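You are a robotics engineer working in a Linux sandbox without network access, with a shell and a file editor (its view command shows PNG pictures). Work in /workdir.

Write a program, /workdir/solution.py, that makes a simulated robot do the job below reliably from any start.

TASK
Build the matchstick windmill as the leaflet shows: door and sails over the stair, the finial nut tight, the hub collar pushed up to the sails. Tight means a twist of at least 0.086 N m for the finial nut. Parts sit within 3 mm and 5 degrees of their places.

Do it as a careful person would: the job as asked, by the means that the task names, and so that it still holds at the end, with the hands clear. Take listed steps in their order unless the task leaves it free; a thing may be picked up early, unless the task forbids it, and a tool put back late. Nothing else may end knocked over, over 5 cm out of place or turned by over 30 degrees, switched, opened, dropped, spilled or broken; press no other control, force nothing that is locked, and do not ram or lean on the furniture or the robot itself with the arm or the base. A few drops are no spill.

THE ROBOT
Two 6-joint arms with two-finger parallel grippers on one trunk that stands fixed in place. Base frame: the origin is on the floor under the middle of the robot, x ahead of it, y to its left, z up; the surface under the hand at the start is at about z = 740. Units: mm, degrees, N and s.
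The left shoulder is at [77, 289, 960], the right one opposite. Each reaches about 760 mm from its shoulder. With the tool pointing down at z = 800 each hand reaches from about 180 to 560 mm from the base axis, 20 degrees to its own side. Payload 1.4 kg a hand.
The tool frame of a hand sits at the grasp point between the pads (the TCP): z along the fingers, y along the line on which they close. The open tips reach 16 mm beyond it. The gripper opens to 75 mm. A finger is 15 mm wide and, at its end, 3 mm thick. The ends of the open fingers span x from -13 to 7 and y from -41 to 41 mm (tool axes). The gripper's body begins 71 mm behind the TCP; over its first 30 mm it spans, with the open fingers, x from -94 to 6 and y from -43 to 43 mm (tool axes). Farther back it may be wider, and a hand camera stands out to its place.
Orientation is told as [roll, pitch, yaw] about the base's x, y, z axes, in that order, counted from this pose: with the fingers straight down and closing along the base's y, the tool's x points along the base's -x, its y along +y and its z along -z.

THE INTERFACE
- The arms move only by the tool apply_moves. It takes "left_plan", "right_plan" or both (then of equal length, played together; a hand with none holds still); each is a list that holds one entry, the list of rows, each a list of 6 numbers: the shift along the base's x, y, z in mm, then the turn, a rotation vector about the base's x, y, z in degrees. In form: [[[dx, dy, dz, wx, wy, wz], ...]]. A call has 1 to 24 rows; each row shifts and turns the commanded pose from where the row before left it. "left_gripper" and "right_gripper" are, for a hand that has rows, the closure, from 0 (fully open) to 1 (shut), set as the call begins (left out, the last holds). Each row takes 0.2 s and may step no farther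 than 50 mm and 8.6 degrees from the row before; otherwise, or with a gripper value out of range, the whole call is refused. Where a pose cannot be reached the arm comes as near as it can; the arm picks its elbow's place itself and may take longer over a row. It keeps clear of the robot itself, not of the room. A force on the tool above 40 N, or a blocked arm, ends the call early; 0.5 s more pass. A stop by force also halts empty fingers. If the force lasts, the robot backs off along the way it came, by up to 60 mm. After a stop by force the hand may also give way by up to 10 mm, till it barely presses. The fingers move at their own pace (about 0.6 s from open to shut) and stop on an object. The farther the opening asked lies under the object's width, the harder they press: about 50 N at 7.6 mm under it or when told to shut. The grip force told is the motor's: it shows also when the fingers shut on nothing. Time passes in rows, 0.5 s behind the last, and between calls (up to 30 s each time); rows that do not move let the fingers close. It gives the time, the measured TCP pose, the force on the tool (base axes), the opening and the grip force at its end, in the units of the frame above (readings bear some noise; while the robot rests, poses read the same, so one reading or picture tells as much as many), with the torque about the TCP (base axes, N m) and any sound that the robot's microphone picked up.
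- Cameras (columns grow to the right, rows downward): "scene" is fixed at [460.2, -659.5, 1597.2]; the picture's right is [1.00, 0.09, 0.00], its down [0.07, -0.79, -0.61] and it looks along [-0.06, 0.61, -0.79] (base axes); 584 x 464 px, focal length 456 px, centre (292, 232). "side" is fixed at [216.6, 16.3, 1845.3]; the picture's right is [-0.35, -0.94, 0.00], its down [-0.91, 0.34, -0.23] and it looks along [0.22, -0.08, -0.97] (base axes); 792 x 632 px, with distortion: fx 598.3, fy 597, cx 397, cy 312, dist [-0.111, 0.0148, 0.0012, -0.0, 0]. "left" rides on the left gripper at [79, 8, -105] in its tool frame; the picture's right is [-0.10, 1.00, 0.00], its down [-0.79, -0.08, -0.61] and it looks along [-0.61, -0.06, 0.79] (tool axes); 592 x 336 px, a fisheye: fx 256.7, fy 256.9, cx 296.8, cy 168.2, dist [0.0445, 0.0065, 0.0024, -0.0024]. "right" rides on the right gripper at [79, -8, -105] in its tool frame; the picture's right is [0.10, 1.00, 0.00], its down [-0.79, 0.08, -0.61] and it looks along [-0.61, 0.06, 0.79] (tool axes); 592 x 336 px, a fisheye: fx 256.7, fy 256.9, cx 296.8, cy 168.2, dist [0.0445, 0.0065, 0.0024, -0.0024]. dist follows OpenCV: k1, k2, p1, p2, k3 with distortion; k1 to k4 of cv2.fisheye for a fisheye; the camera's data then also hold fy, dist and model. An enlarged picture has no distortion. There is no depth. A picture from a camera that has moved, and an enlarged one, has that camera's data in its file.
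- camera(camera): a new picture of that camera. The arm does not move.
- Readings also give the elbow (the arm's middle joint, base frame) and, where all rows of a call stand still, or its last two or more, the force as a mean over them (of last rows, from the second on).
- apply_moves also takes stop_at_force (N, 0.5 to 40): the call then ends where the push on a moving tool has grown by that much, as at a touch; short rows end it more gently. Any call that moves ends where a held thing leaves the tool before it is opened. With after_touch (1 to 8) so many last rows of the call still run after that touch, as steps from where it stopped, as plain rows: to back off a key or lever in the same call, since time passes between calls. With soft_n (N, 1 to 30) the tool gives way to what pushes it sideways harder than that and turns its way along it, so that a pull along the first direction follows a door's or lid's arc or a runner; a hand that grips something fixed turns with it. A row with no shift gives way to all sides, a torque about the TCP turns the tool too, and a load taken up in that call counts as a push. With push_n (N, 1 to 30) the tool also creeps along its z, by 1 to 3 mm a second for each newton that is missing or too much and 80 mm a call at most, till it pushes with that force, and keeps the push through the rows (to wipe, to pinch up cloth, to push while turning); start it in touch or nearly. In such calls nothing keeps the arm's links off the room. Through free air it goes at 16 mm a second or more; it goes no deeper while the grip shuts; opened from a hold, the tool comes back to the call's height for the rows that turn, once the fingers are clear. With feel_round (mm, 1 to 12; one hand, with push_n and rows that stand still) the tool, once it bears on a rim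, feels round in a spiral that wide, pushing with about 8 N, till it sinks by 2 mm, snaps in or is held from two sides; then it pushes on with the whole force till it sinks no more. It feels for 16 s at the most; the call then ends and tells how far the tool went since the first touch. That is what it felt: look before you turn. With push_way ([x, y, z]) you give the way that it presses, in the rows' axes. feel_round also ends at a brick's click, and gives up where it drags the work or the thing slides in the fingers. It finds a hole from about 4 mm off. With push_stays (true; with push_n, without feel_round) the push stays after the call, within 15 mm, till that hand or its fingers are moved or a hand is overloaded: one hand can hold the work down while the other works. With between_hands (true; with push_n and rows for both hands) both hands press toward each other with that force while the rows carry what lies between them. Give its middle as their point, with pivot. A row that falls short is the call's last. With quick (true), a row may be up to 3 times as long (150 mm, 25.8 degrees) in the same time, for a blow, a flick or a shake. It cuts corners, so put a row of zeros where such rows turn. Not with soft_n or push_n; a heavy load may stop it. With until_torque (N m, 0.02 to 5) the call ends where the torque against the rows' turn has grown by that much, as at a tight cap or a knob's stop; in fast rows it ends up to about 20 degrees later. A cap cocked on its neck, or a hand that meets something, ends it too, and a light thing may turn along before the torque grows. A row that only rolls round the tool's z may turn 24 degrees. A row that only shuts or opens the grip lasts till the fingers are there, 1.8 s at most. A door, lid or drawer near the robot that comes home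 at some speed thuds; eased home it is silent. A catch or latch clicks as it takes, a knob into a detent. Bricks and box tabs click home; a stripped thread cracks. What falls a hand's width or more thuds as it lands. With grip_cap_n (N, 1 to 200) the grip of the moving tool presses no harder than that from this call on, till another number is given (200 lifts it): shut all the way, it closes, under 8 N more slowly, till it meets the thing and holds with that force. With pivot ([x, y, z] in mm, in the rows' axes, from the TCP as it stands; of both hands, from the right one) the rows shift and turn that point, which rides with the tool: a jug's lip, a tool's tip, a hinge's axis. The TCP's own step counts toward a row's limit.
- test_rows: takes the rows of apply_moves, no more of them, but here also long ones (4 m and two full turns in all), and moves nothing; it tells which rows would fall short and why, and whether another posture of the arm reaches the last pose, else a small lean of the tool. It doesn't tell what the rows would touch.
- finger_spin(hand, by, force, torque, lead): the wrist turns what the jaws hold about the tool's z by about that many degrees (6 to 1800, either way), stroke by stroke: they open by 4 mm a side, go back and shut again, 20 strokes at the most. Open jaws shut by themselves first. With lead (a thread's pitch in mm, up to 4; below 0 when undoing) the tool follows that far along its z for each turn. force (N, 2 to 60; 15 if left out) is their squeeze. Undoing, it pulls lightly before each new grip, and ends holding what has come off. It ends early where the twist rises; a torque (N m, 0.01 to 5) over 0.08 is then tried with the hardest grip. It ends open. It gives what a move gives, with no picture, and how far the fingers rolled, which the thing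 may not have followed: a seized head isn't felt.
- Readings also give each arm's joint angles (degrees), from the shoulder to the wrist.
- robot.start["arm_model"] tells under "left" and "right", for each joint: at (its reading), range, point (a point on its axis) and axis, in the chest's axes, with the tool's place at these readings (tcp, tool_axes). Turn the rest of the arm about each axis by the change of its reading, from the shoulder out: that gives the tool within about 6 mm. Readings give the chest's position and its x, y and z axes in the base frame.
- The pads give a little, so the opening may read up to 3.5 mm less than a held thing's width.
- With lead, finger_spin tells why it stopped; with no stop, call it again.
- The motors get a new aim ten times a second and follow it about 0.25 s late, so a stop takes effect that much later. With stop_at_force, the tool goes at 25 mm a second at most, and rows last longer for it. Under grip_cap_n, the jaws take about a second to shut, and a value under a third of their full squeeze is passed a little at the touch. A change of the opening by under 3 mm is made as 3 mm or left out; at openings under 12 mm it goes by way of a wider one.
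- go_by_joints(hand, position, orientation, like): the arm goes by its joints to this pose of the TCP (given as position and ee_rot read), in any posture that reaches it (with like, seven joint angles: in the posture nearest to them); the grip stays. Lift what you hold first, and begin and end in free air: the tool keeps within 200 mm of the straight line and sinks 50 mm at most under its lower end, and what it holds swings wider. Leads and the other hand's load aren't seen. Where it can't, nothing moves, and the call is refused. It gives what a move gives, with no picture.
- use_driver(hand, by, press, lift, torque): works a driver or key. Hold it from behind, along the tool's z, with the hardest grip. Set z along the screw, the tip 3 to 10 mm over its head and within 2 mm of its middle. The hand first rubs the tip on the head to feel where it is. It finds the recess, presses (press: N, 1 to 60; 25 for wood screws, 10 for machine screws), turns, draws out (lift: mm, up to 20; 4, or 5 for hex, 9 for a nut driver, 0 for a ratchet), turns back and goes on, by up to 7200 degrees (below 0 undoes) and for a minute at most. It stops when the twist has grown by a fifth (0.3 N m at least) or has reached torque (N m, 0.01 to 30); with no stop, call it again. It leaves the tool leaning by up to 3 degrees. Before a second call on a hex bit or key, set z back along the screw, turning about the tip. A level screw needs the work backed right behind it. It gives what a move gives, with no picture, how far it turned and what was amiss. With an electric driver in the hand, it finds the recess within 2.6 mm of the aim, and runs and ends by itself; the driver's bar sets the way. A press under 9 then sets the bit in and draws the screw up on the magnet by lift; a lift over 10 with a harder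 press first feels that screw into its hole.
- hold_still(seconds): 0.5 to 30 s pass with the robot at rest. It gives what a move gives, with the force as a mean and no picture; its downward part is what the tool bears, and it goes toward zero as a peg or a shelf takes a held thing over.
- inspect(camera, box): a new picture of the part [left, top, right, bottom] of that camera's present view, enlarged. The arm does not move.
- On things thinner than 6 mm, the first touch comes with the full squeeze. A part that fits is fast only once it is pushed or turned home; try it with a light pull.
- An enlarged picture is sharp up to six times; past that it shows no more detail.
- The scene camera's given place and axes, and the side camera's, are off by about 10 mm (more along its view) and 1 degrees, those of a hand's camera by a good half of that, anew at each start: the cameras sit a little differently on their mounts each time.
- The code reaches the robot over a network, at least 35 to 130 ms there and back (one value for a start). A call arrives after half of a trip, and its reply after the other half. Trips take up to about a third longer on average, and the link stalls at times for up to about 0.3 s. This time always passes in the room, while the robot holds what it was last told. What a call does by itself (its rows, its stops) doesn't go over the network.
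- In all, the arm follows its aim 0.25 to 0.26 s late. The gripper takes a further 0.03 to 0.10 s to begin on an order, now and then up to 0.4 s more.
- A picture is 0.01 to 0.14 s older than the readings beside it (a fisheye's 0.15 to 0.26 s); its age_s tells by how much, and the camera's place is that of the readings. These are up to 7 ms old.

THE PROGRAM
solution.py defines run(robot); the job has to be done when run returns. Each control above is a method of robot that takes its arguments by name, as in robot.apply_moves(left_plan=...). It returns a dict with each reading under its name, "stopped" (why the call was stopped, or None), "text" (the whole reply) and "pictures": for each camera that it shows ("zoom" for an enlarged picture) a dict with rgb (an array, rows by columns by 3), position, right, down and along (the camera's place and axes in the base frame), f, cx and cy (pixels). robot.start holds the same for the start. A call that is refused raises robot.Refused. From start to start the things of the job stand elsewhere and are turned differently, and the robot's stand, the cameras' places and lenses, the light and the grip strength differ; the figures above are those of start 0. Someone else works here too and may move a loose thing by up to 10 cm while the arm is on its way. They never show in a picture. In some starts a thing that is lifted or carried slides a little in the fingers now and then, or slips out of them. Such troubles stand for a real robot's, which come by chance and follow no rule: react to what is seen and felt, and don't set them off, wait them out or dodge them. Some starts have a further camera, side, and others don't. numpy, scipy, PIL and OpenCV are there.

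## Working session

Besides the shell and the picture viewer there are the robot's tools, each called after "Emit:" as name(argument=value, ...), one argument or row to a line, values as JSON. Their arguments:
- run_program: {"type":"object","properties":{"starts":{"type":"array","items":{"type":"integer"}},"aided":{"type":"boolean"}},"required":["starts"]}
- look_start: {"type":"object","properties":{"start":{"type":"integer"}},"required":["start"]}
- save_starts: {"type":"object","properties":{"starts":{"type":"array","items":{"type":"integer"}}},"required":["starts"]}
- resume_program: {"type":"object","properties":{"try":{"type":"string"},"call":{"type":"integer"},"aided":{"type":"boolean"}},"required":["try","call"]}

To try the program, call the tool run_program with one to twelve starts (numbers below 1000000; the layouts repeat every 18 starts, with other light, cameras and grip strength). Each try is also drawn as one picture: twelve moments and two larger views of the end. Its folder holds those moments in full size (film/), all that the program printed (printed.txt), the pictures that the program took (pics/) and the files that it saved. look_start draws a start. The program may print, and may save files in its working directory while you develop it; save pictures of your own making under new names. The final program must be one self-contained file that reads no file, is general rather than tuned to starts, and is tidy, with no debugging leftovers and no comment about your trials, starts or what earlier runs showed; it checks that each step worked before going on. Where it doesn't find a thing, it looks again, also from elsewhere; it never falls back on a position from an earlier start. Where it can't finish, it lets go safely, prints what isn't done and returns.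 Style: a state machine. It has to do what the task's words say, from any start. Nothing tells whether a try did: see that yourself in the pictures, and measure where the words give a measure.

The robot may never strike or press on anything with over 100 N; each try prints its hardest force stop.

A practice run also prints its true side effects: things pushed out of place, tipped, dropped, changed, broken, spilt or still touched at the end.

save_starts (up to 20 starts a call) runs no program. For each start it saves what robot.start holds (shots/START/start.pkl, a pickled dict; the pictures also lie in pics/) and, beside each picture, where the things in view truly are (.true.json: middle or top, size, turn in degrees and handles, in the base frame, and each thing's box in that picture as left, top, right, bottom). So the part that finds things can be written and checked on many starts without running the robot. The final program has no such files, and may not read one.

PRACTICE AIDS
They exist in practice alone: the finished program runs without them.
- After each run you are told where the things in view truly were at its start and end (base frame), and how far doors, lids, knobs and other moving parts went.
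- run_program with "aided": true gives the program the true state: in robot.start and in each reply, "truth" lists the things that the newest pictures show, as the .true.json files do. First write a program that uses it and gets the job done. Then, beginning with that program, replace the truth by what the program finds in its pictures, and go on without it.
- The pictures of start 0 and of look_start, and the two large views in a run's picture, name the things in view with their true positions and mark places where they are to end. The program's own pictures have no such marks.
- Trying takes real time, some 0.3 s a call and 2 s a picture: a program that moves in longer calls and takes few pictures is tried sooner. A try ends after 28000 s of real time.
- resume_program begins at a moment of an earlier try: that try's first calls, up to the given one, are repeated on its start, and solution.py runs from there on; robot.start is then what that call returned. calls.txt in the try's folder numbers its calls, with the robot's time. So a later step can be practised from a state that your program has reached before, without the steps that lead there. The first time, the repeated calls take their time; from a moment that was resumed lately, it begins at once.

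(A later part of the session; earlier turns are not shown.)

```bash
cd /workdir; cat src/n_job.py; cat src/b_arm.py
```

```text
from m_screw import *

# ----------------------------------------------------------------------------
# The job, as a state machine: each state does one step and gives the next state
# ----------------------------------------------------------------------------

SETBACKS_ALLOWED = 12   # for each part
CARRIES_ALLOWED = 16    # for each part


class Job:
    def __init__(self, robot):
        self.scene = Scene(robot)
        self.parts = self.scene.parts = make_parts(self.scene.ground)
        self.finder = Finder(self.scene)
        self.worker = Screwer(self.scene, self.finder)
        named = {part.name: part for part in self.parts}
        self.roof, self.nut, self.collar = named["roof"], named["finial nut"], named["hub collar"]
        self.tower = self.parts[self.parts.index(named["door tier"]):self.parts.index(self.roof)]
        self.part, self.move = None, None
        self.done, self.twists = set(), 0
        self.setbacks, self.carries = collections.Counter(), collections.Counter()

    def run(self, state=None):
        state = state or self.choose
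        while state:
            note('state', self, state)  #dev
            try:
                state = state()
            except (Trouble, self.scene.robot.Refused, ValueError, IndexError) as trouble:
                print(f"setback: {trouble}")
                note('trouble', trouble)  #dev
                self.setbacks[self.part] += 1
                if state == self.give_up:
                    break
                state = self.recover if self.setbacks[self.part] <= SETBACKS_ALLOWED else self.give_up
        self.report()

    def choose(self):
        """Picks the first step that is not done."""
        if any(hand.load for hand in self.scene.hands):
            return self.plan
        if "calibrate" not in self.done:
            return self.calibrate
        if "survey" not in self.done:
            return self.survey
        for self.part in self.parts:
            if not self.part.built:
                return self.locate
            if self.part is self.nut and "tighten" not in self.done:
                return self.tighten
            if self.part is self.nut and "straighten" not in self.done:
                return self.review
        return self.finish if "inspect" in self.done else self.inspect

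    def calibrate(self):
        for hand in self.scene.hands:
            if len(hand.model.sightings) < 3:
                self.scene.calibrate(hand)
            self.scene.park(hand)
        self.done.add("calibrate")
        return self.choose

    def survey(self):
        for swing in (0, 40 * DEG):
            if any(part.pose is None and part.holder is None for part in self.parts):
                self.finder.survey(swing)
        self.scene.keep_out = [self.scene.surroundings]
        self.done.add("survey")
        return self.choose

    def locate(self):
        """Finds the next part: on its seat, if it may have got there, or else on the table."""
        part = self.part
        if part.handled and (part.pose is None or part.is_at_seat(part.pose)):
            self.worker.face_seat(part)
            if self.worker.check_seat(part, self.scene.hands[0]) is None:
                part.forget()
            elif part.is_seated():
                return self.accept
            elif part.is_caught():
                return self.nudge if part.level else self.press_home
        if part.pose is None:
            self.finder.search(part)
        self.finder.examine(part)
        return self.make_room

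    def make_room(self):
        """Turns to a neighbour first, if that is in the way."""
        self.part = Planner(self.scene, self.part).hindrance() or self.part
        self.finder.examine(self.part)
        return self.plan

    def plan(self):
        """Plans the next carry: toward the seat, or aside for a part whose turn has not come."""
        planner = Planner(self.scene, self.part)
        try:
            self.move = planner.to_seat() if self.part is self.scene.next_part() else planner.to_mat()
        except NoWay:
            if not planner.holder:
                self.part.forget()
            raise
        note('plan', planner, self.move)  #dev
        if not self.move.hand.load:
            return self.take
        return self.present if self.move.final else self.set_down

    def take(self):
        self.carries[self.part] += 1
        if self.carries[self.part] > CARRIES_ALLOWED:
            return self.give_up
        try:
            self.worker.take(self.part, self.move)
        except Elsewhere:
            return self.choose
        return self.plan

    def set_down(self):
        self.worker.set_down(self.move)
        return self.choose

    def present(self):
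        hand = self.move.hand
        meant = self.worker.present(self.move)
        mm, degrees = self.part.apart(meant, hand.load.pose)
        return self.join if mm < 3 and degrees < 8 else self.plan

    def join(self):
        hand, worker, misses = self.move.hand, self.worker, []
        push = worker.slide_on if self.part.level else worker.press_down
        push = worker.start_thread if self.part is self.nut else push
        if not any(worker.enter(hand, misses) and push(hand) for _ in range(8)):
            raise Trouble(f"the {self.part.name} does not go on")
        return self.let_go

    def let_go(self):
        part, hand = self.part, self.move.hand
        self.worker.let_go(hand, self.move.leave_opening)
        self.worker.check_seat(part, hand)
        if part.level and part.is_caught() and not part.is_seated():
            return self.nudge
        return self.accept

    def accept(self):
        if not self.part.is_seated():
            raise Trouble(f"the {self.part.name} is not seen on its seat")
        self.part.built, self.scene.poor_eyes = True, []
        return self.choose

    def press_home(self):
        """Grips an upright part again that has stayed short of its seat, and presses it down."""
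        part = self.part
        self.move = Planner(self.scene, part).in_place([part.goal() @ inv(part.pose)])
        self.worker.come_to_seat(part, self.move)
        self.worker.grip(part, self.move, part.pose @ self.move.grasp.tool)
        self.worker.press_down(self.move.hand)
        return self.let_go

    def nudge(self):
        """Pushes a level part home that is already on its guide."""
        part = self.part
        motions = [part.goal(share * part.miss(part.pose)[0] - PUSH_GAP) @ inv(part.pose) for share in (0.5, 0)]
        self.move = Planner(self.scene, part, grasps=part.pushes()).in_place(motions)
        self.worker.come_to_seat(part, self.move)
        self.worker.nudge(part, self.move)
        return self.accept

    def tighten(self):
        self.worker.screw_down(self.nut)
        self.done.add("tighten")
        return self.choose

    def review(self):
        """Looks the mill over; notes the parts that have come off it, and whether the tower is twisted."""
        self.worker.face_mill()
        missing = self.worker.survey_mill(self.scene.hands)
        for part in reversed(missing):
            if not any(other.built and other.parent is part for other in self.parts):
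                part.forget()
        if not self.nut.built:
            self.done -= {"tighten", "straighten"}
        if "tighten" in self.done and not missing and self.twists < 5 and self.worker.next_twist(self.tower, 1.5):
            return self.straighten
        self.done |= {"straighten"} if "tighten" in self.done else set()
        return self.choose

    def straighten(self):
        self.twists += 1
        self.worker.straighten(self.tower, self.roof)
        return self.review

    def inspect(self):
        """Looks the finished mill over, and checks once more that the collar is up to the sails."""
        if self.review() == self.straighten:
            return self.straighten
        if all(part.built for part in self.parts):
            collar = self.collar
            self.worker.face_seat(collar)
            collar.built = self.worker.check_seat(collar, self.scene.hands[0]) is not None and collar.is_seated()
            if not collar.built:
                raise Trouble("the hub collar is not seen up against the sails")
            self.done.add("inspect")
        return self.choose

    def recover(self):
        """Gets the hands clear after a setback and looks the mill over; if setbacks keep coming, begins afresh."""
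        scene, part, afresh = self.scene, self.part, self.setbacks[self.part] % 3 == 0
        scene.poor_eyes += [(hand.tool @ hand.mount)[:3, 3] for hand in scene.hands]
        if move := self.move:
            at = move.target if move.hand.load or move.source is None else move.source
            move.part.shunned.append((move.hand, move.grasp, at @ move.grasp.tool))
            self.move = None
        for hand in sorted(scene.hands, key=lambda hand: hand.load is not None):
            with contextlib.suppress(Trouble):
                self.worker.get_clear(hand)
        holder = next((hand for hand in scene.hands if hand.load), None)
        if holder:
            with contextlib.suppress(NoWay):
                scene.park(scene.other(holder))
            if not afresh:
                return self.choose
            self.worker.set_down(Planner(scene, holder.load.part).to_mat())
        elif afresh and part and not part.built:
            part.forget()
        return self.review if self.parts[0].built else self.choose

    def give_up(self):
        for hand in self.scene.hands:
            self.worker.get_clear(hand)
            if hand.load:
                self.worker.set_down(Planner(self.scene, hand.load.part).to_mat())
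        return self.finish

    def finish(self):
        for hand in self.scene.hands:
            self.scene.park(hand)

    def report(self):
        undone = [f"the {part.name} is not on" for part in self.parts if not part.built]
        undone += ["the finial nut is not tight"] * ("tighten" not in self.done)
        print("not done: " + "; ".join(undone) if undone else "the windmill is built")


def run(robot):
    Job(robot).run()
from a_geometry import *

# ----------------------------------------------------------------------------
# The arms: kinematics, and how their true places differ from the readings
# ----------------------------------------------------------------------------

SIDES = {"left": 1, "right": -1}
LOWEST = np.radians([-148, -88, 14, -88, 2, -118])
HIGHEST = np.radians([173, 118, 175, 88, 178, 118])
UPPER_ARM, FOREARM, CRANK = 264.0, np.hypot(245, 60), np.arctan2(60, 245)
WRIST, REACH, OFFSET = 74.0, 166.3, 44.0


def shoulder(side):
    return np.array([60.0, 300.0 * side, 960.0])


def links(side, q):
    """Poses of the six links, each on its joint's axis, and of the tool."""
    steps = [pose(turn(Z, -side * q[..., 0]), shoulder(side)),
             pose(turn(Y, q[..., 1]), (20, 0, 0)),
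             pose(turn(Y, q[..., 2] - np.pi / 2), (0, 0, UPPER_ARM)),
             pose(turn(Y, q[..., 3]), (245, 0, 60)),
             pose(turn(Z, side * (q[..., 4] - np.pi / 2)), (WRIST, 0, 0)),
             pose(turn(X, -side * q[..., 5])),
             pose(turn(Y, np.pi / 2), (REACH, 0, -OFFSET))]
    return list(itertools.accumulate(steps, np.matmul))


def forward(side, q):
    return links(side, q)[-1]


def inverse(side, tool):
    """Joint angles for tool poses, elbow up; out of reach, the elbow comes out past its limit."""
    rot, along = tool[..., :3, :3], tool[..., :3, 2]
    wrist = tool[..., :3, 3] - REACH * along - OFFSET * rot[..., 0] - shoulder(side)
    heading = np.arctan2(wrist[..., 1], wrist[..., 0])
    local = (turn(Z, -heading) @ along[..., None])[..., 0]
    pitch = (np.arctan2(-local[..., 2], local[..., 0]) + np.pi / 2) % (2 * np.pi) - np.pi / 2
    swing = np.arcsin(np.clip(local[..., 1], -1, 1))
    out = norm(wrist[..., :2]) - WRIST * np.cos(pitch) - 20
    up = wrist[..., 2] + WRIST * np.sin(pitch)
    cosine = (out ** 2 + up ** 2 - UPPER_ARM ** 2 - FOREARM ** 2) / (2 * UPPER_ARM * FOREARM)
    bend = np.arccos(np.clip(cosine, -1, 1)) - np.maximum(cosine - 1, 0)
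    lift = np.arctan2(out, up) - np.arctan2(FOREARM * np.sin(bend),
                                            UPPER_ARM + FOREARM * np.cos(bend))
    rest = np.swapaxes(turn(Z, heading) @ turn(Y, pitch) @ turn(Z, swing), -1, -2) @ rot
    return np.stack([-side * heading, lift, bend + CRANK, pitch - lift - bend - CRANK + np.pi / 2,
                     side * swing + np.pi / 2,
                     -side * np.arctan2(rest[..., 2, 1], rest[..., 1, 1])], -1)


def slack(q):
    """How far the joints are from their limits, in degrees; the stretched elbow counts less."""
    room = np.minimum(q - LOWEST, HIGHEST - q) / DEG
    return np.minimum(room.min(-1), (q[..., 2] - LOWEST[2]) / DEG - 15)


def joint_axes(side, frames):
    """Directions of the six joint axes and points on them."""
    own = np.array([-side * Z, Y, Y, Y, side * Z, -side * X])
    frames = np.stack(frames[:6], -3)
    return (frames[..., :3, :3] @ own[..., None])[..., 0], frames[..., :3, 3]


def jacobian(side, q, point):
    """Shift of a point on the tool and turn of the tool for a turn of each joint."""
    axes, origins = joint_axes(side, links(side, q))
    return np.vstack([np.cross(axes, point - origins).T, axes.T])


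def weight_torques(side, q):
    """Rough torques of the arm's own weight on its joints, in N m."""
    frames = links(side, q)
    axes, origins = joint_axes(side, frames)
    torques = np.zeros(q.shape)
    for link, mass, centre in ((1, 1.2, (0, 0, 132)), (2, 1.0, (122, 0, 55)), (3, 0.45, (60, 0, 20)),
                               (4, 0.35, (20, 0, 0)), (6, 0.7, (-35, 0, -95))):
        levers = apply(frames[link], [centre]) - origins
        share = (np.cross(levers, -0.00981 * mass * Z) * axes).sum(-1)
        torques += share * (np.arange(6) <= link)
    return torques


def small_motion(x):
    """The pose of shift x[:3] and rotation vector x[3:]; x may be a stack."""
    rot = Rotation.from_rotvec(x[..., 3:].reshape(-1, 3)).as_matrix()
    return pose(rot.reshape(x.shape[:-1] + (3, 3)), x[..., :3])


def gaps(a, b):
    """As gap, for stacks of poses."""
    rot = b[..., :3, :3] @ np.swapaxes(a[..., :3, :3], -1, -2)
    turns = rotvec(rot.reshape(-1, 3, 3)).reshape(rot.shape[:-1])
    return np.concatenate([b[..., :3, 3] - a[..., :3, 3], turns], -1)


class ArmModel:
    """Where the tool truly is for given readings, learnt from the pictures of its camera.

    The unknowns are the stand's offset, the joints' offsets, their give under load, their
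    backlash and the tool's offset. play tells, from -1 to 1, to which side each backlash is taken up.
    """

    BACKLASH = np.radians([0.12, 0.1, 0.08, 0.4, 0.28, 0.3])
    USUAL = np.r_[np.zeros(12), np.radians([0.0, 0.03, 0.0, 0.7, 2.0, 1.0]), BACKLASH, np.zeros(6)]
    SPREAD = np.r_[30, 30, 8, np.radians([1.2, 1.2, 3, 1, 1, 1.5, 2.5, 2.5, 2.5]),
                   np.radians([0.01, 0.1, 0.2, 1.0, 1.5, 1.5]), BACKLASH / 2, 2, 2, 2, [0.8 * DEG] * 3]
    SCATTER = spread(0.5, 0.13)

    def __init__(self, side):
        self.side, self.x = side, self.USUAL.copy()
        self.doubt = np.diag(self.SPREAD ** 2)
        self.sightings = []
        self.latest = np.zeros(6), np.zeros(6)

    def ends(self, x):
        base = shift(shoulder(self.side))
        return base @ small_motion(x[..., :6]) @ inv(base), small_motion(x[..., 24:])

    def bend(self, q, play, x):
        return x[..., 6:12] + x[..., 12:18] * weight_torques(self.side, q) - x[..., 18:24] * play

    def smooth(self, q, play, x):
        stand, offset = self.ends(x)
        return stand @ forward(self.side, q + self.bend(q, play, x)) @ offset

    def nearby(self, q):
        """What the smooth model missed in the latest picture, fading with the distance from it."""
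        seen_at, missed = self.latest
        return small_motion(missed * np.exp(-(norm(q - seen_at)[..., None] / (30 * DEG)) ** 2))

    def true(self, q, play=0.0):
        return self.smooth(q, play, self.x) @ self.nearby(q)

    def joints(self, tool, play=0.0, rounds=2):
        """The joint readings at which the tool truly has the given poses."""
        stand, offset = self.ends(self.x)
        q = inverse(self.side, inv(stand) @ tool @ inv(offset)) - self.x[6:12]
        for _ in range(rounds):
            bent = inverse(self.side, inv(stand) @ tool @ inv(offset @ self.nearby(q)))
            q = bent - self.bend(q, play, self.x)
        return q

    def slopes(self, q, play):
        steps = np.diag(self.SPREAD) * 1e-3
        changed = self.smooth(q[:, None], play[:, None], self.x + steps)
        return np.swapaxes(gaps(self.smooth(q, play, self.x)[:, None], changed), 1, 2) / steps.sum(0)

    def uncertainty(self, q, play):
        slopes = self.slopes(q[None], play[None])[0]
        return slopes @ self.doubt @ slopes.T + self.SCATTER

    def learn(self, q, play, tool, doubt):
        """Takes in that the tool was seen at a pose, with the given covariance."""
        self.sightings.append((q, play, tool, np.linalg.inv(doubt + self.SCATTER)))
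        qs, plays, tools, weights = (np.array(a) for a in zip(*self.sightings[-80:]))
        for step in range(3):
            slopes, misses = self.slopes(qs, plays), gaps(self.smooth(qs, plays, self.x), tools)
            trust = 1 / (1 + np.einsum("ni,nij,nj->n", misses, weights, misses) / 30)
            trust[-1] = trust[-1] if step else 1
            weighted = np.swapaxes(slopes, 1, 2) @ (weights * trust[:, None, None])
            self.doubt = np.linalg.inv((weighted @ slopes).sum(0) + np.diag(self.SPREAD ** -2))
            pull = (weighted @ misses[..., None]).sum(0)[:, 0]
            self.x += self.doubt @ (pull - (self.x - self.USUAL) / self.SPREAD ** 2)
        modelled = self.smooth(q, play, self.x)
        self.correct(q, play, moved(modelled, self.SCATTER @ weights[-1] @ gap(modelled, tool)))

    def correct(self, q, play, tool):
        """Makes the model give a pose at some readings, and nearly so round them."""
        self.latest = q, gap(np.eye(4), inv(self.smooth(q, play, self.x)) @ tool)

    def strayed(self, q):
        """By how many degrees the joints have turned since the latest picture that checked them."""
        return norm(q - self.latest[0]) / DEG
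```

```bash
cd /workdir; cat src/m_screw.py; cat dev/exp.py; cat dev/ed.py
```

```text
from l_work import *

# ----------------------------------------------------------------------------
# The finial nut, and the twist that tightening it leaves in the tower
# ----------------------------------------------------------------------------

TIGHT = 0.17            # the torque at which the hand stops, in N m, well over what is asked
NUT_WIDTH, NUT_OPENING = 17.8, 36.0
MILL_DOUBT = spread([2, 2, 0.7], [1, 1, 4])


def nut_tool(base, heading, lean):
    """The tool's poses that grip the upright nut from some headings."""
    rot = tool_axes(heading, lean)
    return pose(rot, base + 3 * Z - rot @ (6, 0, FINGER[0][0]))


class Screwer(Fitter):
    """Also screws the nut on."""

    def start_thread(self, hand):
        """Turns the held nut, which rests on its screw, into the thread, as far as the arm can follow."""
        nut = hand.load.part
        with contextlib.suppress(NoWay):
            for _ in range(3):
                at = hand.tool @ hand.load.pose
                upright = aligning(at[:3, 2], nut.parent.pose[:3, 2]) @ at[:3, :3]
                tool = pose(upright, nut.goal(min(nut.miss(at)[0], 6.5) - 2)[:3, 3]) @ inv(hand.load.pose)
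                turns = [about(nut.goal()[:3, 3], turn(Z, a)) for a in np.linspace(0, nut.twist / 3, 9)[1:]]
                hand.follow(hand.joints_along(np.array(turns) @ tool))
        nut.pose = hand.tool @ hand.load.pose
        return True

    def stroke(self, nut):
        """The hand, lean and headings for the longest stroke that the arms can make round the nut."""
        headings, options = np.radians(np.arange(170, -171, -4.0)), []
        for hand, lean in itertools.product(self.scene.hands, np.radians([25, 32, 40, 48, 56])):
            tools = nut_tool(nut.pose[:3, 3], headings, lean)
            q = hand.model.joints(tools, rounds=0)
            free = (slack(q) > 8) & (q[:, 2] > 55 * DEG)
            if free.any():
                free[free] = self.scene.room(hand, tools[free], NUT_OPENING, without=[nut], enough=8) > 0
            for run in np.split(np.arange(len(free)), np.flatnonzero(np.diff(free)) + 1):
                if free[run[0]] and len(run) > 5:
                    spare = max(len(run) - 27, 0)
                    run = run[spare // 2:][:27]
                    stretch = max(85 - q[run, 2].mean() / DEG, 0)
                    options.append((len(run) - abs(lean / DEG - 36) / 4 - stretch / 4, hand, lean, headings[run]))
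        if not options:
            raise NoWay("no hand can turn the finial nut")
        return max(options, key=lambda option: option[0])[1:]

    def watch_nut(self, hand, nut, heading, lean):
        """Follows the nut and the mill from the other camera; tells how far the nut has yet to go."""
        watcher = self.scene.other(hand)
        hand.glide(nut_tool(nut.pose[:3, 3], heading, lean) @ shift(0, 0, -24))
        views = [self.scene.look(watcher, nut.parent.pose[:3, 3] + 25 * Z, 75)]
        fits = self.fit_joint(nut, nut.pose, views, 4)
        if self.share_of_mill(nut, fits) < 0.35:
            raise Trouble("the mill is not seen under the finial nut")
        self.take_over(nut, fits)
        self.scene.adopt([watcher], views)
        short = np.clip(nut.miss(nut.pose)[0], 0, nut.depth)
        nut.pose = nut.goal(short)
        hand.glide(nut_tool(nut.pose[:3, 3], heading, lean), 4)
        return short

    def twist(self, hand, nut, lean, headings, force, torque):
        """One stroke; tells whether the nut withstood the torque."""
        self.close_on(hand, nut, NUT_WIDTH, force)
        try:
            hand.follow(hand.joints_along(nut_tool(nut.pose[:3, 3], headings[1:], lean)), until_torque=torque)
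            withstood = False
        except Stopped as stop:
            withstood = "torque" in str(stop)
            hand.reset()
        note('stroke', force, withstood, hand.reply[f"{hand.name}_moment"])  #dev
        hand.grip(NUT_OPENING)
        reached = np.arctan2(hand.tool[1, 2], hand.tool[0, 2])
        back = np.linspace(reached, headings[0], int(abs(headings[0] - reached) / (7 * DEG)) + 2)[1:]
        hand.follow(hand.joints_along(nut_tool(nut.pose[:3, 3], back, lean)))
        return withstood

    def screw_down(self, nut):
        """Turns the nut down its thread, stroke by stroke, and tightens it."""
        scene, (hand, lean, headings) = self.scene, self.stroke(nut)
        watcher, first = scene.other(hand), nut_tool(nut.pose[:3, 3], headings[0], lean)
        note('strokes', hand.name, lean / DEG, headings[0] / DEG, headings[-1] / DEG)  #dev
        scene.park(watcher)
        scene.travel(hand, first @ shift(0, 0, -30), NUT_OPENING)
        sweep = nut_tool(nut.pose[:3, 3], headings[::4], lean)
        scene.watch(watcher, apply(nut.pose, nut.skin.samples[:12]), [nut], sweep)
        scene.look(hand, nut.centre, 60)
        shorts = [self.watch_nut(hand, nut, headings[0], lean)]
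        while True:
            withstood = any(self.twist(hand, nut, lean, headings, 12, 0.1) for _ in range(3))
            shorts.append(self.watch_nut(hand, nut, headings[0], lean))
            note('nut', shorts[-1], withstood)  #dev
            if shorts[-1] < 1 and withstood:
                break
            if len(shorts) > 6 and shorts[-1] > shorts[-7] - 0.8:
                raise Trouble("the finial nut does not run down its thread")
        held = [False]
        while not all(held[-2:]):
            if len(held) > 8:
                raise Trouble("the finial nut does not get tight")
            held.append(self.twist(hand, nut, lean, headings, GRIP_FORCE, TIGHT))
        hand.back_off(30)

    # The whole mill

    def find_again(self, part, views):
        """Looks for a built part where it was, and else within the play of its seat."""
        guesses, fits = [part.pose] + [self.scene.twist(angle * DEG) @ part.goal() for angle in (0, -5, 5)], []
        for at in guesses:
            fits.append(fit_shape(part.shape, at, MILL_DOUBT, views, self.scene.standing([part]), 4))
            if fits[0].share > 0.7 or fits[0].expected < 15:
                break
        best = max(fits, key=lambda fit: fit.share + 0.05 * (fit is fits[0]))
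        part.pose = best.pose if best.share > 0.35 else part.pose

    def survey_mill(self, hands, strained=False):
        """Fits all built parts from where some hands are; gives the parts that are not seen in their places."""
        scene, built = self.scene, [part for part in self.scene.parts if part.built]
        top = max(part.centre[2] + part.shape.radius for part in built)
        middle = np.r_[scene.ground.pose[:2, 3], (top + MAT_HEIGHT) / 2]
        views = [scene.look(hand, middle, (top - MAT_HEIGHT) / 2 + 25, strained and hand is hands[0]) for hand in hands]
        for part in built:
            self.find_again(part, views)
        guesses = [Guess(part.shape, part.pose, MILL_DOUBT) for part in built]
        fits = fit_together(guesses, views, scene.standing(built), 2.5)
        note('mill', built, fits, views)  #dev
        for part, fit in zip(built, fits):
            if fit.share > 0.3:
                part.pose = fit.pose
        if not strained:
            scene.adopt(hands, views)
        return [part for part, fit in zip(built, fits) if fit.share <= 0.3 and fit.expected > 15]

    def face_mill(self):
        """Puts both cameras where they see the whole mill."""
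        scene, built = self.scene, [part for part in self.scene.parts if part.built]
        points = np.array([part.centre for part in built] + [scene.ground.pose[:3, 3]])
        for hand in scene.hands:
            scene.park(hand)
        for hand in scene.hands:
            scene.face(hand, points, built, (300, 360, 420), self.finder.random.uniform(42, 58) * DEG)

    def excess_yaw(self, part):
        """How far a part is turned beyond the yaw that brings it, and what is on it, nearest to their places."""
        yaw, choices = gap(part.place(), part.pose)[5], np.radians(np.arange(-3, 3.1, 0.25))
        turns, costs = np.array([about(part.pose[:3, 3], turn(Z, choice - yaw)) for choice in choices]), 0
        for other in self.scene.built_on(part):
            aside = apply(turns, other.centre[None])[:, 0, 1] - apply(other.place(), other.shape.centre)[1]
            costs += (aside / 3) ** 4
        return yaw - choices[np.argmin(costs + (choices / (5 * DEG)) ** 4)]

    def next_twist(self, tower, tolerance=1.1):
        """The turn of the tower's top that takes its lowest part that is turned too far toward its place."""
        yaws = np.array([gap(part.place(), part.pose)[5] for part in tower[:-1]] + [self.excess_yaw(tower[-1])])
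        note('yaws', yaws / DEG)  #dev
        wrong = np.abs(yaws) > np.radians([2.2 + tolerance] * (len(tower) - 1) + [tolerance])
        return -yaws[wrong.argmax()] if wrong.any() else 0.0

    def straighten(self, tower, handle):
        """Turns the tower's parts back into line. Each joint has some play, and the upper ones give first."""
        scene = self.scene
        axis, yaw = tower[-1].pose[:3, 3], self.excess_yaw(tower[-1])
        motions = [about(axis, turn(Z, -share * yaw - beyond * np.sign(yaw) * DEG))
                   for share, beyond in ((0.5, 0), (1, 0), (1, min(abs(yaw) / DEG, 10)))]
        move = Planner(scene, handle).in_place(motions)
        hand, watcher = move.hand, scene.other(move.hand)
        scene.park(watcher)
        scene.travel(hand, handle.pose @ move.grasp.tool @ shift(0, 0, -BACK_OFF), move.pick_opening)
        scene.watch(watcher, np.array([part.centre for part in tower]), tower,
                    [motion @ handle.pose @ move.grasp.tool for motion in motions])
        self.survey_mill([hand, watcher])
        self.reach_in(hand, handle.pose @ move.grasp.tool)
        self.close_on(hand, handle, move.grasp.width, 12)
        held = inv(hand.tool) @ handle.pose
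        for _ in range(14):
            angle = np.clip(self.next_twist(tower), -7 * DEG, 7 * DEG)
            if not angle:
                break
            motion = about(axis, turn(Z, angle))
            hand.glide(motion @ pose(handle.pose[:3, :3], axis + handle.seat[:3, 3]) @ inv(held), 3)
            scene.move(tower[-1], motion @ tower[-1].pose)
            self.survey_mill([hand, watcher], strained=True)
        hand.grip(move.leave_opening)
        hand.back_off(BACK_OFF)
        self.survey_mill([hand, watcher])
import sys,os,pickle,time,re,builtins,traceback; sys.path[:0]=[os.environ.get('SRC','/workdir/src'),'/workdir/dev']
from n_job import *
import truth as TR
np.set_printoptions(precision=1, suppress=True, linewidth=170)
def fmt(g): return '[%.1f %.1f %.1f|%.1f %.1f %.1f]'%(*g[:3],*(g[3:]/DEG))
KNOWN=re.compile(r'^(t:|left_|right_|chest |(left|right) joints allow|stops so far)')
class G: offline=False; rec=None; log=None; job=None; t0=time.time(); stop=None; pics=True; last=None; ev=[]
def w(*a):
    if G.log is None: G.log=open('log.txt','w',buffering=1) if '/runs/' in os.getcwd() else sys.stdout
    print(G.rec.n if G.rec else '',*a,file=G.log)
class Rec:
    def __init__(s,robot,n=0): s.robot=robot; s.n=n; s.start=robot.start; s.Refused=robot.Refused; G.rec=s
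    def __getattr__(s,name):
        f=getattr(s.robot,name)
        def call(**k):
            r=f(**k); s.n+=1; s.last=r
            if not G.offline:
                os.makedirs('r',exist_ok=True); d=dict(r); d['pictures']={c:dict(p,rgb=cv2.imencode('.png',np.asarray(p['rgb']),[16,1])[1]) for c,p in r.get('pictures',{}).items()}
                pickle.dump((name,k,d),open('r/%04d.pkl'%s.n,'wb'))
                if name=='apply_moves':
                    h='left' if 'left_plan' in k else 'right'; F=np.array(r[h+'_ft_force'])
                    if norm(F)>14: w('  <force>',h,F)
            x=[l for l in r['text'].split('\n') if l.strip() and not KNOWN.match(l)]
            if name not in('inspect','camera') and (x or r['stopped']): w('  <%s> %s'%(name,' '.join(x)[:170]))
            return r
        return call
def overlay(view,bodies,others,name):
    if not G.pics or not G.rec: return
    im=view.rgb.copy(); e=Edges(view,bodies,list(others)+view.screens)
    for u in view.project(e.points): cv2.circle(im,tuple((u*8).round().astype(int)),5,(0,255,255),-1,cv2.LINE_AA,3)
    o='/workdir/tmp/o' if G.offline else 'o'; os.makedirs(o,exist_ok=True); cv2.imwrite(o+'/%04d_%s.jpg'%(G.rec.n,name),im[::-1,::-1,::-1],[1,80])
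def cams(V): return 'cam '+' '.join('%.2f/%d'%(v.fit.share,v.fit.count) for v in V)
class Done(Exception): pass
def snapshot(job):
    S=job.scene; P=job.parts
    H=[{k:v for k,v in h.__dict__.items() if k not in('robot','load','lens','reply')} for h in S.hands]
    L=[h.load and (P.index(h.load.part),h.load.grasp,h.load.pose) for h in S.hands]
    R=[{k:v for k,v in h.reply.items() if k!='pictures'} for h in S.hands]; m=job.move
    d=dict(H=H,L=L,R=R,lens=[h.lens for h in S.hands],board=S.board.pose,ground=S.ground.pose,P=[(p.pose,p.built,p.in_holder,p.last_place,p.handled) for p in P],done=job.done,n=G.rec.n,part=job.part and P.index(job.part),
           move=m and (S.hands.index(m.hand),m.grasp,(m.pick_opening,m.leave_opening),m.source,m.target,m.final))
    return d
def save(job,tag):
    d=snapshot(job); os.makedirs('ck',exist_ok=True)
    if not os.path.exists('ck/lens.pkl'): pickle.dump(d['lens'],open('ck/lens.pkl','wb'))
    del d['lens']; pickle.dump(d,open('ck/%04d_%s.pkl'%(G.rec.n,tag),'wb'))
class Fake:
    Refused=KeyError
    def __init__(s): s.start=pickle.load(open('/workdir/shots/0/start.pkl','rb'))
def load(run,n,robot=None,tag='*'):
    import glob; f=sorted(glob.glob(f'/workdir/runs/{run}/ck/{n:04d}_{tag}.pkl'),key=os.path.getmtime)[0]; d=pickle.load(open(f,'rb')); lens=pickle.load(open(f'/workdir/runs/{run}/ck/lens.pkl','rb'))
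    job=Job(Fake()); restore(job,d,lens,robot)
    return job,getattr(job,f.split('_')[-1][:-4].replace('-','_'),None)
def restore(job,d,lens,robot):
    S=job.scene; P=job.parts; rec=robot and Rec(robot,d['n']); S.robot=rec or S.robot; G.job=job
    for h,x,l,r,le in zip(S.hands,d['H'],d['L'],d['R'],lens):
        h.__dict__.update(x); h.robot=rec; h.reply=r; h.lens=le; h.load=l and Load(P[l[0]],l[1],l[2])
    S.set_board(d['board']); S.ground.pose=d['ground']; job.done=d['done']; job.part=None if d['part'] is None else P[d['part']]
    if 'survey' in job.done: S.keep_out=[S.surroundings]
    for p,x in zip(P,d['P']):
        p.pose,p.built,p.in_holder,p.last_place=x[:4]; p.handled=x[4] if len(x)>4 else p.built; p.in_holder=p.in_holder and p.pose is not None
        if p.handled: p.holder=None
    m=d['move']; job.move=m and Move(*([] if 'src_041' in os.environ.get('SRC','') else [job.part]),S.hands[m[0]],*m[1:])
def note(kind,*a):
    S=G.job and G.job.scene
    if kind=='state':
        job,st=a; G.job=job; n=st.__name__
        if n!='choose':
            w('==',n,job.part.name if job.part else '','%.0fs'%(time.time()-G.t0)); G.last=n
            if G.rec and not G.offline: save(job,n.replace('_','-'))
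        if G.stop and G.stop(job,n): raise Done
    elif kind=='trouble':
        isinstance(a[0],(ValueError,IndexError)) and print('BUG',traceback.format_exception(a[0])[-2:])
        tb=traceback.extract_tb(a[0].__traceback__); w('!!',a[0],'<'.join(t.name for t in tb[::-1][:5])); G.ev.append('%d %s: %s'%(G.rec.n,G.last,str(a[0])[:70]))
    elif kind=='seen':
        p,s=a; w(' seen',p.name,(p.centre-S.board.pose[:3,3]) if S else '','up',p.pose[2,:3].round(2).tolist(),'s%.2f c%.1f lead %.1f n%d'%(s.share,s.colour,s.lead,len(s.evidence)))
        if S: overlay(s.evidence[0].view,[p],S.bodies([p]),'seen_'+p.name[:4])
    elif kind=='confirm':
        p,s=a; w(' confirm',fmt(gap(p.pose,s.pose)),'s%.2f c%.1f'%(s.share,s.colour),cams([s.evidence[0].view])); overlay(s.evidence[0].view,[Body(p.shape,s.pose)],S.bodies([p]),'confirm_'+p.name[:4])
    elif kind=='load':
        p,s,at,n=a; w(' load',fmt(gap(at,s.pose)),'s%.2f c%.1f n%d'%(s.share,s.colour,n),cams([e.view for e in s.evidence]))
        for k,e in enumerate(s.evidence): overlay(e.view,[Body(p.shape,s.pose)],S.bodies([p]),'load%d_'%k+p.name[:4])
    elif kind=='joint':
        p,at,F,V=a; H=[h for h in F if isinstance(h,Hand)]; f,g=F[p],F[p.parent]
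        w(' joint own',fmt(gap(at,f.pose)),'%.2f'%f.share,'par',fmt(gap(p.parent.pose,g.pose)),'%.2f'%g.share,*['hand %s %.2f'%(fmt(gap(h.tool,F[h].pose)),F[h].share) for h in H],' '.join('%.1f'%F[b].share for b in F if b not in (p,p.parent,*H)))
        B=[Body(b.gripper().shape if b in H else b.shape,x.pose) for b,x in F.items()]
        for k,v in enumerate(V):
            v=copy.copy(v); v.screens=[s for s in v.screens if s.shape not in [b.shape for b in B]]; overlay(v,B,S.standing(list(F)),'joint%d_'%k+p.name[:4])
    elif kind=='measured':
        p,st=a; R=p.parent.pose[:3,:3]; off=(apply(p.pose,p.mouth)-apply(p.skew()@p.goal(p.gate),p.mouth))@(p.skew()[:3,:3]@R); w('  rel%s'%('*' if st else ''),fmt(np.r_[off,gap(p.skew()@p.goal(),p.pose)[3:]]))
    elif kind=='mill':
        B,F,V=a; w(' mill',' '.join('%s %.1f/%.1f(%.1f)'%(p.name[:3],norm(apply(p.place(),p.shape.centre)-apply(f.pose,p.shape.centre)),p.apart(p.place(),f.pose)[1],f.share) for p,f in zip(B,F)),cams(V))
        for k,v in enumerate(V): overlay(v,[Body(p.shape,f.pose) for p,f in zip(B,F)],S.standing(B),'mill%d'%k)
    elif kind=='plan':
        pl,m=a; T=m.target@m.grasp.tool; w(' plan',''.join('LR'[h] for _,h,_ in pl.legs),'cost %.1f'%pl.cost,'w',m.grasp.width,'open',m.pick_opening,m.leave_opening,'lean %.0f'%(np.arccos(-T[2,2])/DEG),'q',(m.hand.model.joints(T)/DEG).round())
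    elif kind=='bymill': a[0].expected and w(' bymill %.2f/%d'%(a[0].share,a[0].count),fmt(a[1]))
    elif kind=='missed': w(' missed',fmt(a[0]))
    elif kind=='seat': w(' seat %.1f aside %.1f abs'%a[1:],fmt(gap(a[0].place(),a[0].pose)))
    else: w(' '+kind,*[round(float(x),1) if isinstance(x,(float,np.floating)) else x for x in a])
builtins.note=note
def start_no(): return int(re.search(r'start(\d+)',os.getcwd()).group(1))
def seed(S,i):
    T=TR.things(i); B=TR.board_of(T); Q=TR.poses(T,B,S.parts); off=S.board.pose@inv(shift(*B,752))
    for p in S.parts: p.pose=off@Q[p.name] if p.name in Q else None
def drive(robot,resume=None,stop=None,before=None):
    G.stop=stop
    try:
        if resume: job,state=load(*resume,robot)
        else: job=Job(Rec(robot)); state=None
        G.job=job
        if before: state=before(job) or state
        job.run(state)
    except Done: print('stopped at',G.last,job.part and job.part.name)
    except Exception: t=traceback.format_exc(); w(t); print(''.join(t.splitlines(True)[-5:]))
    print('calls',G.rec.n,'%.0fs'%(time.time()-G.t0))
class Replay:
    Refused=KeyError
    def __init__(s,run,n): s.run=run; s.n=n; s.start=None
    def __getattr__(s,name):
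        def call(**k):
            s.n+=1; f=f'/workdir/runs/{s.run}/r/{s.n:04d}.pkl'
            if not os.path.exists(f) or s.n>G.until: raise Done
            nm,kk,d=pickle.load(open(f,'rb'))
            if nm!=name: print('diverged at',s.n,nm,name); raise Done
            for p in d['pictures'].values(): p['rgb']=cv2.imdecode(p['rgb'],1)
            return d
        return call
def replay(run,n,until=1e9,state=None,stop=None,tag='*'):
    """runs the job offline from checkpoint n on the recorded replies"""
    G.offline=True; G.until=until; G.stop=stop; job,st=load(run,n,Replay(run,n),tag)
    try: job.run(getattr(job,state) if state else st)
    except Done: pass
    return job
def path(f): return '/workdir/'+f if '.' in f else '/workdir/src/'+f+'.py'
def sub(f,a,b,c=1):
    f=path(f); s=open(f).read(); assert a in s,(f,a[:60]); open(f,'w').write(s.replace(a,b,c))
def between(f,a,b,new):
    f=path(f); s=open(f).read(); i=s.index(a); j=s.index(b,i+1) if b else len(s); open(f,'w').write(s[:i]+new+s[j:])
```

```bash
cd /workdir; cat src/g_hand.py; cat src/f_space.py
```

```text
from f_space import *

# ----------------------------------------------------------------------------
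# A hand: its moves against the joints' friction, its grip and its camera
# ----------------------------------------------------------------------------

FULL_OPENING = 75.0
PAD = np.array([0.0, 0.0, 10.0])
# For each joint: its dead band by friction, the run-up that it needs, and how its stops scatter.
FRICTION = np.radians([0.35, 1.15, 0.7, 0.65, 0.65, 0.6])
RUN_UP = np.radians([0.6, 1.0, 1.0, 1.2, 0.9, 1.0])
SCATTER = np.radians([0.12, 0.35, 0.35, 0.17, 0.1, 0.2])
# How far it trails its command when it creeps down or up, and what share of a row's step comes on top.
TRAIL = np.radians([[-0.37, -0.62, -0.88, -0.68, -0.62, -0.48], [0.33, 0.72, 0.68, 0.48, 0.55, 0.48]])
DRAG = np.array([0.05, 0.45, 0.1, 0.4, 0.35, 0.35])


class Trouble(Exception):
    """A step did not work."""


class NoWay(Trouble):
    """An arm cannot get to a pose."""


class Stopped(Trouble):
    """A move ended early."""


class Load:
    """A part in a hand: the grasp that was meant, and the part's pose in the tool's frame."""

    def __init__(self, part, grasp, at):
        self.part, self.grasp, self.pose = part, grasp, at

    def centred(self):
        """The pose with the gripped faces flat on the pads and midway between them."""
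        tools = self.pose @ np.array([grasp.tool for grasp in self.part.grasps])
        tool = tools[np.argmax(tools[:, 1, 1] - norm(tools[:, :3, 3]) / 2000)]
        flat = about(PAD, aligning(tool[:3, 1], Y))
        return shift(-(flat @ tool)[1, 3] * Y) @ flat @ self.pose

    def slip(self): return gap(self.centred() @ inv(self.pose) @ shift(PAD), shift(PAD))  #dev


@functools.lru_cache(200)
def gripper_shape(side, opening):
    """Each side has a shape of its own, by which its gripper is told from the other."""
    return Shape(finger_solids(opening) + [PALM], 3, traced=4)


def camera_pose(picture):
    u, _, v = np.linalg.svd(np.c_[picture["right"], picture["down"], picture["along"]])
    return pose(u @ v, picture["position"])


class Hand:
    """One arm with its gripper and camera. Poses are true ones unless they are called read."""

    def __init__(self, robot, name):
        self.robot, self.name, self.side = robot, name, SIDES[name]
        self.model, self.play = ArmModel(self.side), np.zeros(6)
        self.read(robot.start)
        self.command, self.in_step = self.q.copy(), True
        self.trail = TRAIL.copy()
        self.lens = robot.start["pictures"][name]
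        self.read_mount = inv(self.reading) @ camera_pose(self.lens)
        self.mount_error, self.mount_known = np.eye(4), False
        rgb = self.lens["rgb"].reshape(-1, 3) + 1.0
        rgb = rgb[rgb.max(1) > np.percentile(rgb.max(1), 35)]
        self.gain, self.balanced = 1 / np.median(rgb / rgb.mean(1, keepdims=True), 0), 0
        self.load = None

    def read(self, reply):
        angles = Rotation.from_euler("xyz", reply[f"{self.name}_ee_rot"], degrees=True)
        self.reading = pose(angles.as_matrix() @ DOWN, reply[f"{self.name}_position"])
        self.q = inverse(self.side, self.reading)
        self.opening = reply[f"{self.name}_grip_width"]
        self.force = np.array(reply[f"{self.name}_ft_force"])  #dev
        self.reply = reply

    @property
    def tool(self):
        return self.model.true(self.q, self.play)

    @property
    def mount(self):
        return self.mount_error @ self.read_mount

    def bearing(self, point):
        """The heading from the shoulder toward a point."""
        return np.arctan2(*(point - shoulder(self.side))[1::-1])

    def gripper(self):
        return Body(gripper_shape(self.side, round(self.opening * 4) / 4), self.tool)

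    def arm(self, q=None):
        """The beam and the arm's links, from the shoulder out."""
        stand, frames = self.model.ends(self.model.x)[0], links(self.side, self.q if q is None else q)
        return [Body(BEAM, stand @ shift(BEAM_MIDDLE))] + [Body(s, stand @ frames[k]) for k, s in LINK_SHAPES.items()]

    def outline(self):
        return [self.gripper()] + self.arm()[1:]

    # Moves

    def run(self, commands, **options):
        """Plays a list of joint commands, split where one is too long for a row."""
        steps = []
        for before, command in itertools.pairwise([self.command, *commands]):
            steps.extend(joint_line(self.side, before, command, 48))
        for first in range(0, len(steps), 24):
            chunk, before = np.array(steps[first:first + 24]), self.q
            tools = forward(self.side, np.vstack([self.command, chunk]))
            rows = gaps(tools[:-1], tools[1:]) / np.r_[1, 1, 1, DEG, DEG, DEG]
            self.read(self.robot.apply_moves(**{f"{self.name}_plan": [rows.tolist()]}, **options))
            self.command = chunk[-1]
            self.track_backlash(before, chunk)
            if self.reply["stopped"]:
                self.command = self.q.copy()
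                raise Stopped(f"the {self.name} arm was stopped: {self.reply['stopped']}")
            held_off = body_room(self.side, chunk).min() < 20 and np.abs(self.command - self.q)[3:].max() > 3.5 * DEG
            if held_off or "out of reach" in self.reply["text"]:
                self.reset()
                raise NoWay(f"the {self.name} arm fell short")

    def reset(self):
        """Sets the commanded pose outright, after a call that has left it somewhere near the hand."""
        self.command, before = self.q.copy(), self.q
        angles = Rotation.from_matrix(self.reading[:3, :3] @ DOWN).as_euler("xyz", degrees=True)
        try:
            self.read(self.robot.go_by_joints(hand=self.name, like=self.reply[f"{self.name}_joint angles"],
                                              position=self.reading[:3, 3].tolist(), orientation=angles.tolist()))
            self.in_step = True
        except self.robot.Refused:
            self.in_step = False
        self.track_backlash(before, [self.command])

    def track_backlash(self, before, commands):
        motor = [before]
        for command in commands:
            motor.append(np.clip(motor[-1], command - self.trail[1], command - self.trail[0]))
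        steps = np.diff(motor, axis=0)
        made, wanted = self.q - before, motor[-1] - before
        one_way = np.abs(steps).sum(0) < np.abs(wanted) + 0.1 * DEG
        for step in np.where(one_way, made / len(steps), steps):
            self.play = np.clip(self.play + step / ArmModel.BACKLASH, -1, 1)

    def follow(self, path, **options):
        """Goes through joint readings, leading each joint by as much as it trails."""
        way, run, commands = np.zeros(6), np.zeros(6), []
        for step, q in zip(np.diff([self.q, *path], axis=0), path):
            way, run = np.clip(way + step / (0.25 * FRICTION), -1, 1), np.where(run * step < 0, 0, run) + step
            drag = DRAG * np.clip(step, -DEG, DEG)
            commands.append(q + self.trail.mean(0) + way * np.diff(self.trail, axis=0)[0] / 2 + drag)
        self.run(commands, **options)
        for joint in np.flatnonzero((np.abs(run) > 2 * FRICTION) & (np.abs(step) < DEG)):
            k, trailed = int(run[joint] > 0), (self.command - self.q - drag)[joint]
            self.trail[k, joint] += 0.08 * np.clip(trailed - self.trail[k, joint], -0.4 * DEG, 0.4 * DEG)

    def joints_along(self, tools):
        """Joint readings for a row of poses that begins where the hand is."""
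        path, play = self.model.joints(tools, self.play), [self.play]
        for step in np.diff(np.vstack([self.q, path]), axis=0):
            play.append(np.clip(play[-1] + step / ArmModel.BACKLASH, -1, 1))
        return self.model.joints(tools, np.array(play[1:]))

    def glide(self, tool, step=6.0):
        """Goes straight to a pose, by step mm a row and more slowly at the end."""
        way = gap(self.tool, tool)
        near = moved(self.tool, way * max(1 - step / 3 / (norm(way[:3]) + 1e-6), 0))
        self.follow(self.joints_along(np.vstack([straight(self.tool, near, step), straight(near, tool, 1.1)])))

    def peck(self, point, spot, way, beyond):
        """Carries a point of the tool through a spot and some way beyond, by turning one joint alone."""
        driver, rate, rest = self.line_up(point, spot, way)
        command, length = rest.copy(), (spot - apply(self.tool, point)) @ way + beyond
        command[driver] = self.q[driver] + rate * length + np.sign(rate) * FRICTION[driver] * 1.3
        self.run([*np.linspace(rest, command, 5), command])

    def line_up(self, point, spot, way, tolerance=0.45):
        """Sets two joints so that a turn of a third carries a point of the tool through a spot.

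        A joint cannot make a small step, for it sticks and then slips; so it takes a run-up, from
        the side away from the work, until it happens to stop in the right place. Gives the third
        joint and its turn for a millimetre along way.
        """
        slopes = jacobian(self.side, self.q, apply(self.tool, point))[:3].T
        driver = int(np.argmax(np.abs(unit(slopes) @ way) - 0.1 * (norm(slopes) < 300) - (norm(slopes) < 120)))
        pair = list(max(itertools.combinations(np.delete(np.arange(5), driver), 2), key=lambda two: abs(
            np.linalg.det(unit(slopes[[driver, *two]]))) / (norm(slopes) * SCATTER)[list(two)].sum()))
        sides = np.where(slopes @ way > 0, 1.0, -1.0)
        rest, lead = self.q.copy(), FRICTION * 1.25
        for attempt in range(14):
            turns = np.zeros(6)
            for _ in range(2):
                reached = apply(self.model.true(self.q + turns, self.play), point)
                turns[[driver] + pair] += np.linalg.solve(slopes[[driver] + pair].T, spot - reached)
            across = (slopes - np.outer(slopes @ way / (slopes[driver] @ way), slopes[driver])) * turns[:, None]
            if norm(across.sum(0)) < tolerance * (1 + attempt / 14):
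                break
            moving = [j for j in pair if norm(across[j]) > 0.6 * tolerance] or pair
            play = np.where(np.isin(np.arange(6), moving), sides, self.play)
            wanted = self.q + turns + ArmModel.BACKLASH * (play - self.play)
            back, fore = rest.copy(), rest.copy()
            back[moving] = (wanted - sides * (RUN_UP + FRICTION))[moving]
            fore[moving] = (wanted + sides * lead)[moving]
            self.run([back, back, back, fore, fore])
            self.play[moving] = sides[moving]
            lead[moving] += 0.6 * (sides * (wanted - self.q))[moving]
            rest[moving] = (self.q + 0.3 * sides * FRICTION)[moving]
        return driver, 1 / (slopes[driver] @ way), rest

    def grip(self, opening, **options):
        closure = float(np.clip(1 - opening / FULL_OPENING, 0, 1))
        self.run([self.command], **{f"{self.name}_gripper": closure}, **options)

    def squeeze(self, force):
        self.grip(0, grip_cap_n=force)
        if self.reply[f"{self.name}_grasp_force"] < 0.6 * force:
            self.run([self.command] * 3)

    def back_off(self, distance):
        self.glide(self.tool @ shift(0, 0, -distance))

    # The camera

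    def picture(self, point, radius):
        """An enlarged view of a ball in the room."""
        lens, local = self.lens, apply(inv(self.tool @ self.mount), point)
        off = np.arctan2(norm(local[:2]), local[2])
        off *= 1 + sum(k * off ** (2 * n + 2) for n, k in enumerate(lens["dist"]))
        middle = unit(local[:2]) * off * lens["f"] + [lens["cx"], lens["cy"]]
        size = np.array(lens["rgb"].shape[1::-1])
        half = np.clip(np.arctan2(radius, norm(local)) * lens["f"], 50, size[1] / 2)
        middle = np.clip(middle, half, size - half)
        frame = np.r_[middle - half, middle + half].round().astype(int).tolist()
        picture = self.robot.inspect(camera=self.name, box=frame)["pictures"]["zoom"]
        mount = self.mount_error @ inv(self.reading) @ camera_pose(picture)
        mount[:3, 3] = self.mount[:3, 3]
        return View(picture, self.tool, mount, point, self.gain, [self.gripper(), *self.arm()[:3]])
from e_vision import *

# ----------------------------------------------------------------------------
# Free space: the arm as a set of balls, and how far they keep from bodies
# ----------------------------------------------------------------------------


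def finger_points():
    """Points on the finger that closes toward -y, as it stands when shut."""
    zs, backs, inners, outers = np.array(FINGER[::-1]).T
    points = []
    for z in (16, 13, 10, 6, 2, -3, -9, -16, -24, -33, -45, -60):
        back, inner, outer = (np.interp(z, zs, a) for a in (backs, inners, outers))
        count = int((6 - back) / (4.5 if z > -10 else 8 if z > -30 else 14)) + 2
        points += [(x, y, z) for x in np.linspace(back, 6, count) for y in (inner, outer)]
    points += [(6, np.interp(z, zs, inners), z) for z in (-12, -20, -28, -37, -41, -50, -55)]
    return np.array(points)


FINGER_POINTS = finger_points()
# x, y, z and radius, in the tool's frame, of the gripper's body and of the camera on its rod.
BODY_BALLS = np.array([(x, y, -84, 18) for x in (-82, -57, -32, -6) for y in (-32, -11, 11, 32)]
                      + [(-44, 0, z, 35) for z in (-115, -140, -165)]
                      + [(x, 0, -115, 10) for x in (0, 16, 32, 48, 64)]
                      + [(86, y, -114, 17) for y in (-8, 8)], float)
# The same for the links behind the gripper, by the number of the link.
LINK_BALLS = {1: np.array([(0, 0, z, 45) for z in (130, 200, 264)], float),
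              2: np.array([(x, 0, 55, 42) for x in (50, 100, 150, 200, 245)], float),
              3: np.array([(30, 0, 20, 38), (74, 0, 0, 36), (74, 0, 60, 44)], float)}
BEAM_MIDDLE, BEAM_SIZE = np.array([30.0, 0, 820]), np.array([272.0, 848, 64])
MAST_PLACE, MAST_RADIUS = np.array([-40.0, 0]), 36.0
# The beam that bears the arms, and the links by their numbers, as far as they may block a camera's view.
BEAM = Shape([box(*BEAM_SIZE + 14, BLACK)], 200)
LINK_SHAPES = {0: Shape([stack(8, [(-110, 96), (30, 96)], BLACK)], 200),
               1: Shape([stack(8, [(-30, 76), (300, 76)], BLACK)], 200),
               2: Shape([box((-45, 285), 86, (-30, 100), BLACK)], 200),
               3: Shape([box((0, 120), 90, (-40, 105), BLACK)], 200),
               6: Shape([box((0, 104), 44, (-135, -95), BLACK)], 200)}


def gripper_balls(opening):
    """The gripper in the tool's frame."""
    finger = np.vstack([np.c_[FINGER_POINTS, np.zeros(len(FINGER_POINTS))],
                        [(x, 13, -68, 13) for x in (-86, -64, -42, -20, -2)]]) + [0, opening / 2, 0, 0]
    return np.vstack([finger, finger * [1, -1, 1, 1], BODY_BALLS])


def shape_balls(shape, at):
    """A carried shape, as points along its edges."""
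    points = np.vstack([shape.corners, shape.edge_points[::3]])
    points = points[np.unique(np.round(points / 3), axis=0, return_index=True)[1]]
    return np.c_[apply(at, points), np.zeros(len(points))]


def link_balls(side, tools):
    """Centres and radii of the arm behind the gripper, for a stack of tool poses."""
    frames = links(side, inverse(side, tools))
    return (np.concatenate([apply(frames[k], balls[:, :3]) for k, balls in LINK_BALLS.items()], -2),
            np.concatenate([balls[:, 3] for balls in LINK_BALLS.values()]))


def body_room(side, q, opening=0.0):
    """How far a hand keeps from the beam that bears the arms, from the mast on it and from its own upper arm."""
    frames = links(side, q)
    fingers = [(x, sign * (opening / 2 + y), z, 19) for x, y, z in ((-28, 7, -10), (-64, 22, -46)) for sign in (-1, 1)]
    balls = np.vstack([BODY_BALLS[[0, 3, 12, 15, 16, 18, -2, -1]], [(0, y, -70, 14) for y in (-50, 50)], fingers])
    centres = np.concatenate([apply(frames[6], balls[:, :3]), apply(frames[3], LINK_BALLS[3][:, :3])], -2)
    radii = np.r_[balls[:, 3], LINK_BALLS[3][:, 3]]
    beam = norm(np.maximum(np.abs(centres - BEAM_MIDDLE) - BEAM_SIZE / 2, 0))
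    mast = norm(centres[..., :2] - MAST_PLACE) - MAST_RADIUS
    arm = norm(centres[..., None, :] - apply(frames[1], np.outer([-50, 0, 50, 100, 150], Z))[..., None, :, :])
    return (np.min([beam, mast, arm.min(-1) - 40], 0) - radii).min(-1)


def clearance(centres, radii, bodies, enough=25.0):
    """For each of a stack of sets of balls, their least distance from the bodies, up to enough."""
    least = np.full(len(centres), float(enough))
    low, high = (centres - radii[:, None]).min(1) - enough, (centres + radii[:, None]).max(1) + enough
    for body in bodies:
        shape, corners = body.shape, apply(body.pose, body.shape.corners)
        sets = np.flatnonzero(((low < corners.max(0)) & (high > corners.min(0))).all(1))
        local = (centres[sets] - body.pose[:3, 3]) @ body.pose[:3, :3]
        outside = (np.abs(local - shape.centre) - (shape.high - shape.centre)).max(-1)
        which, ball = np.nonzero(outside < radii + least[sets, None])
        if len(which):
            np.minimum.at(least, sets[which], shape.distance(local[which, ball]) - radii[ball])
    return least


def straight(start, end, step=4.0):
    """Poses along the straight way from one pose to another, without the first."""
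    way = gap(start, end)
    count = int(np.ceil(max(norm(way[:3]) / step, norm(way[3:]) / DEG / step * 2.5, 1)))
    return np.array([moved(start, way * k / count) for k in range(1, count + 1)])


def joint_line(side, start, end, step):
    """Joint angles from start to end, without the first, about step mm and step / 6 degrees apart."""
    tools = forward(side, np.linspace(start, end, 7))
    ways = gaps(tools[:-1], tools[1:])
    longest = max(norm(ways[:, :3]).max(), norm(ways[:, 3:]).max() / DEG * 6) * 6
    return np.linspace(start, end, int(longest / step) + 2)[1:]
```

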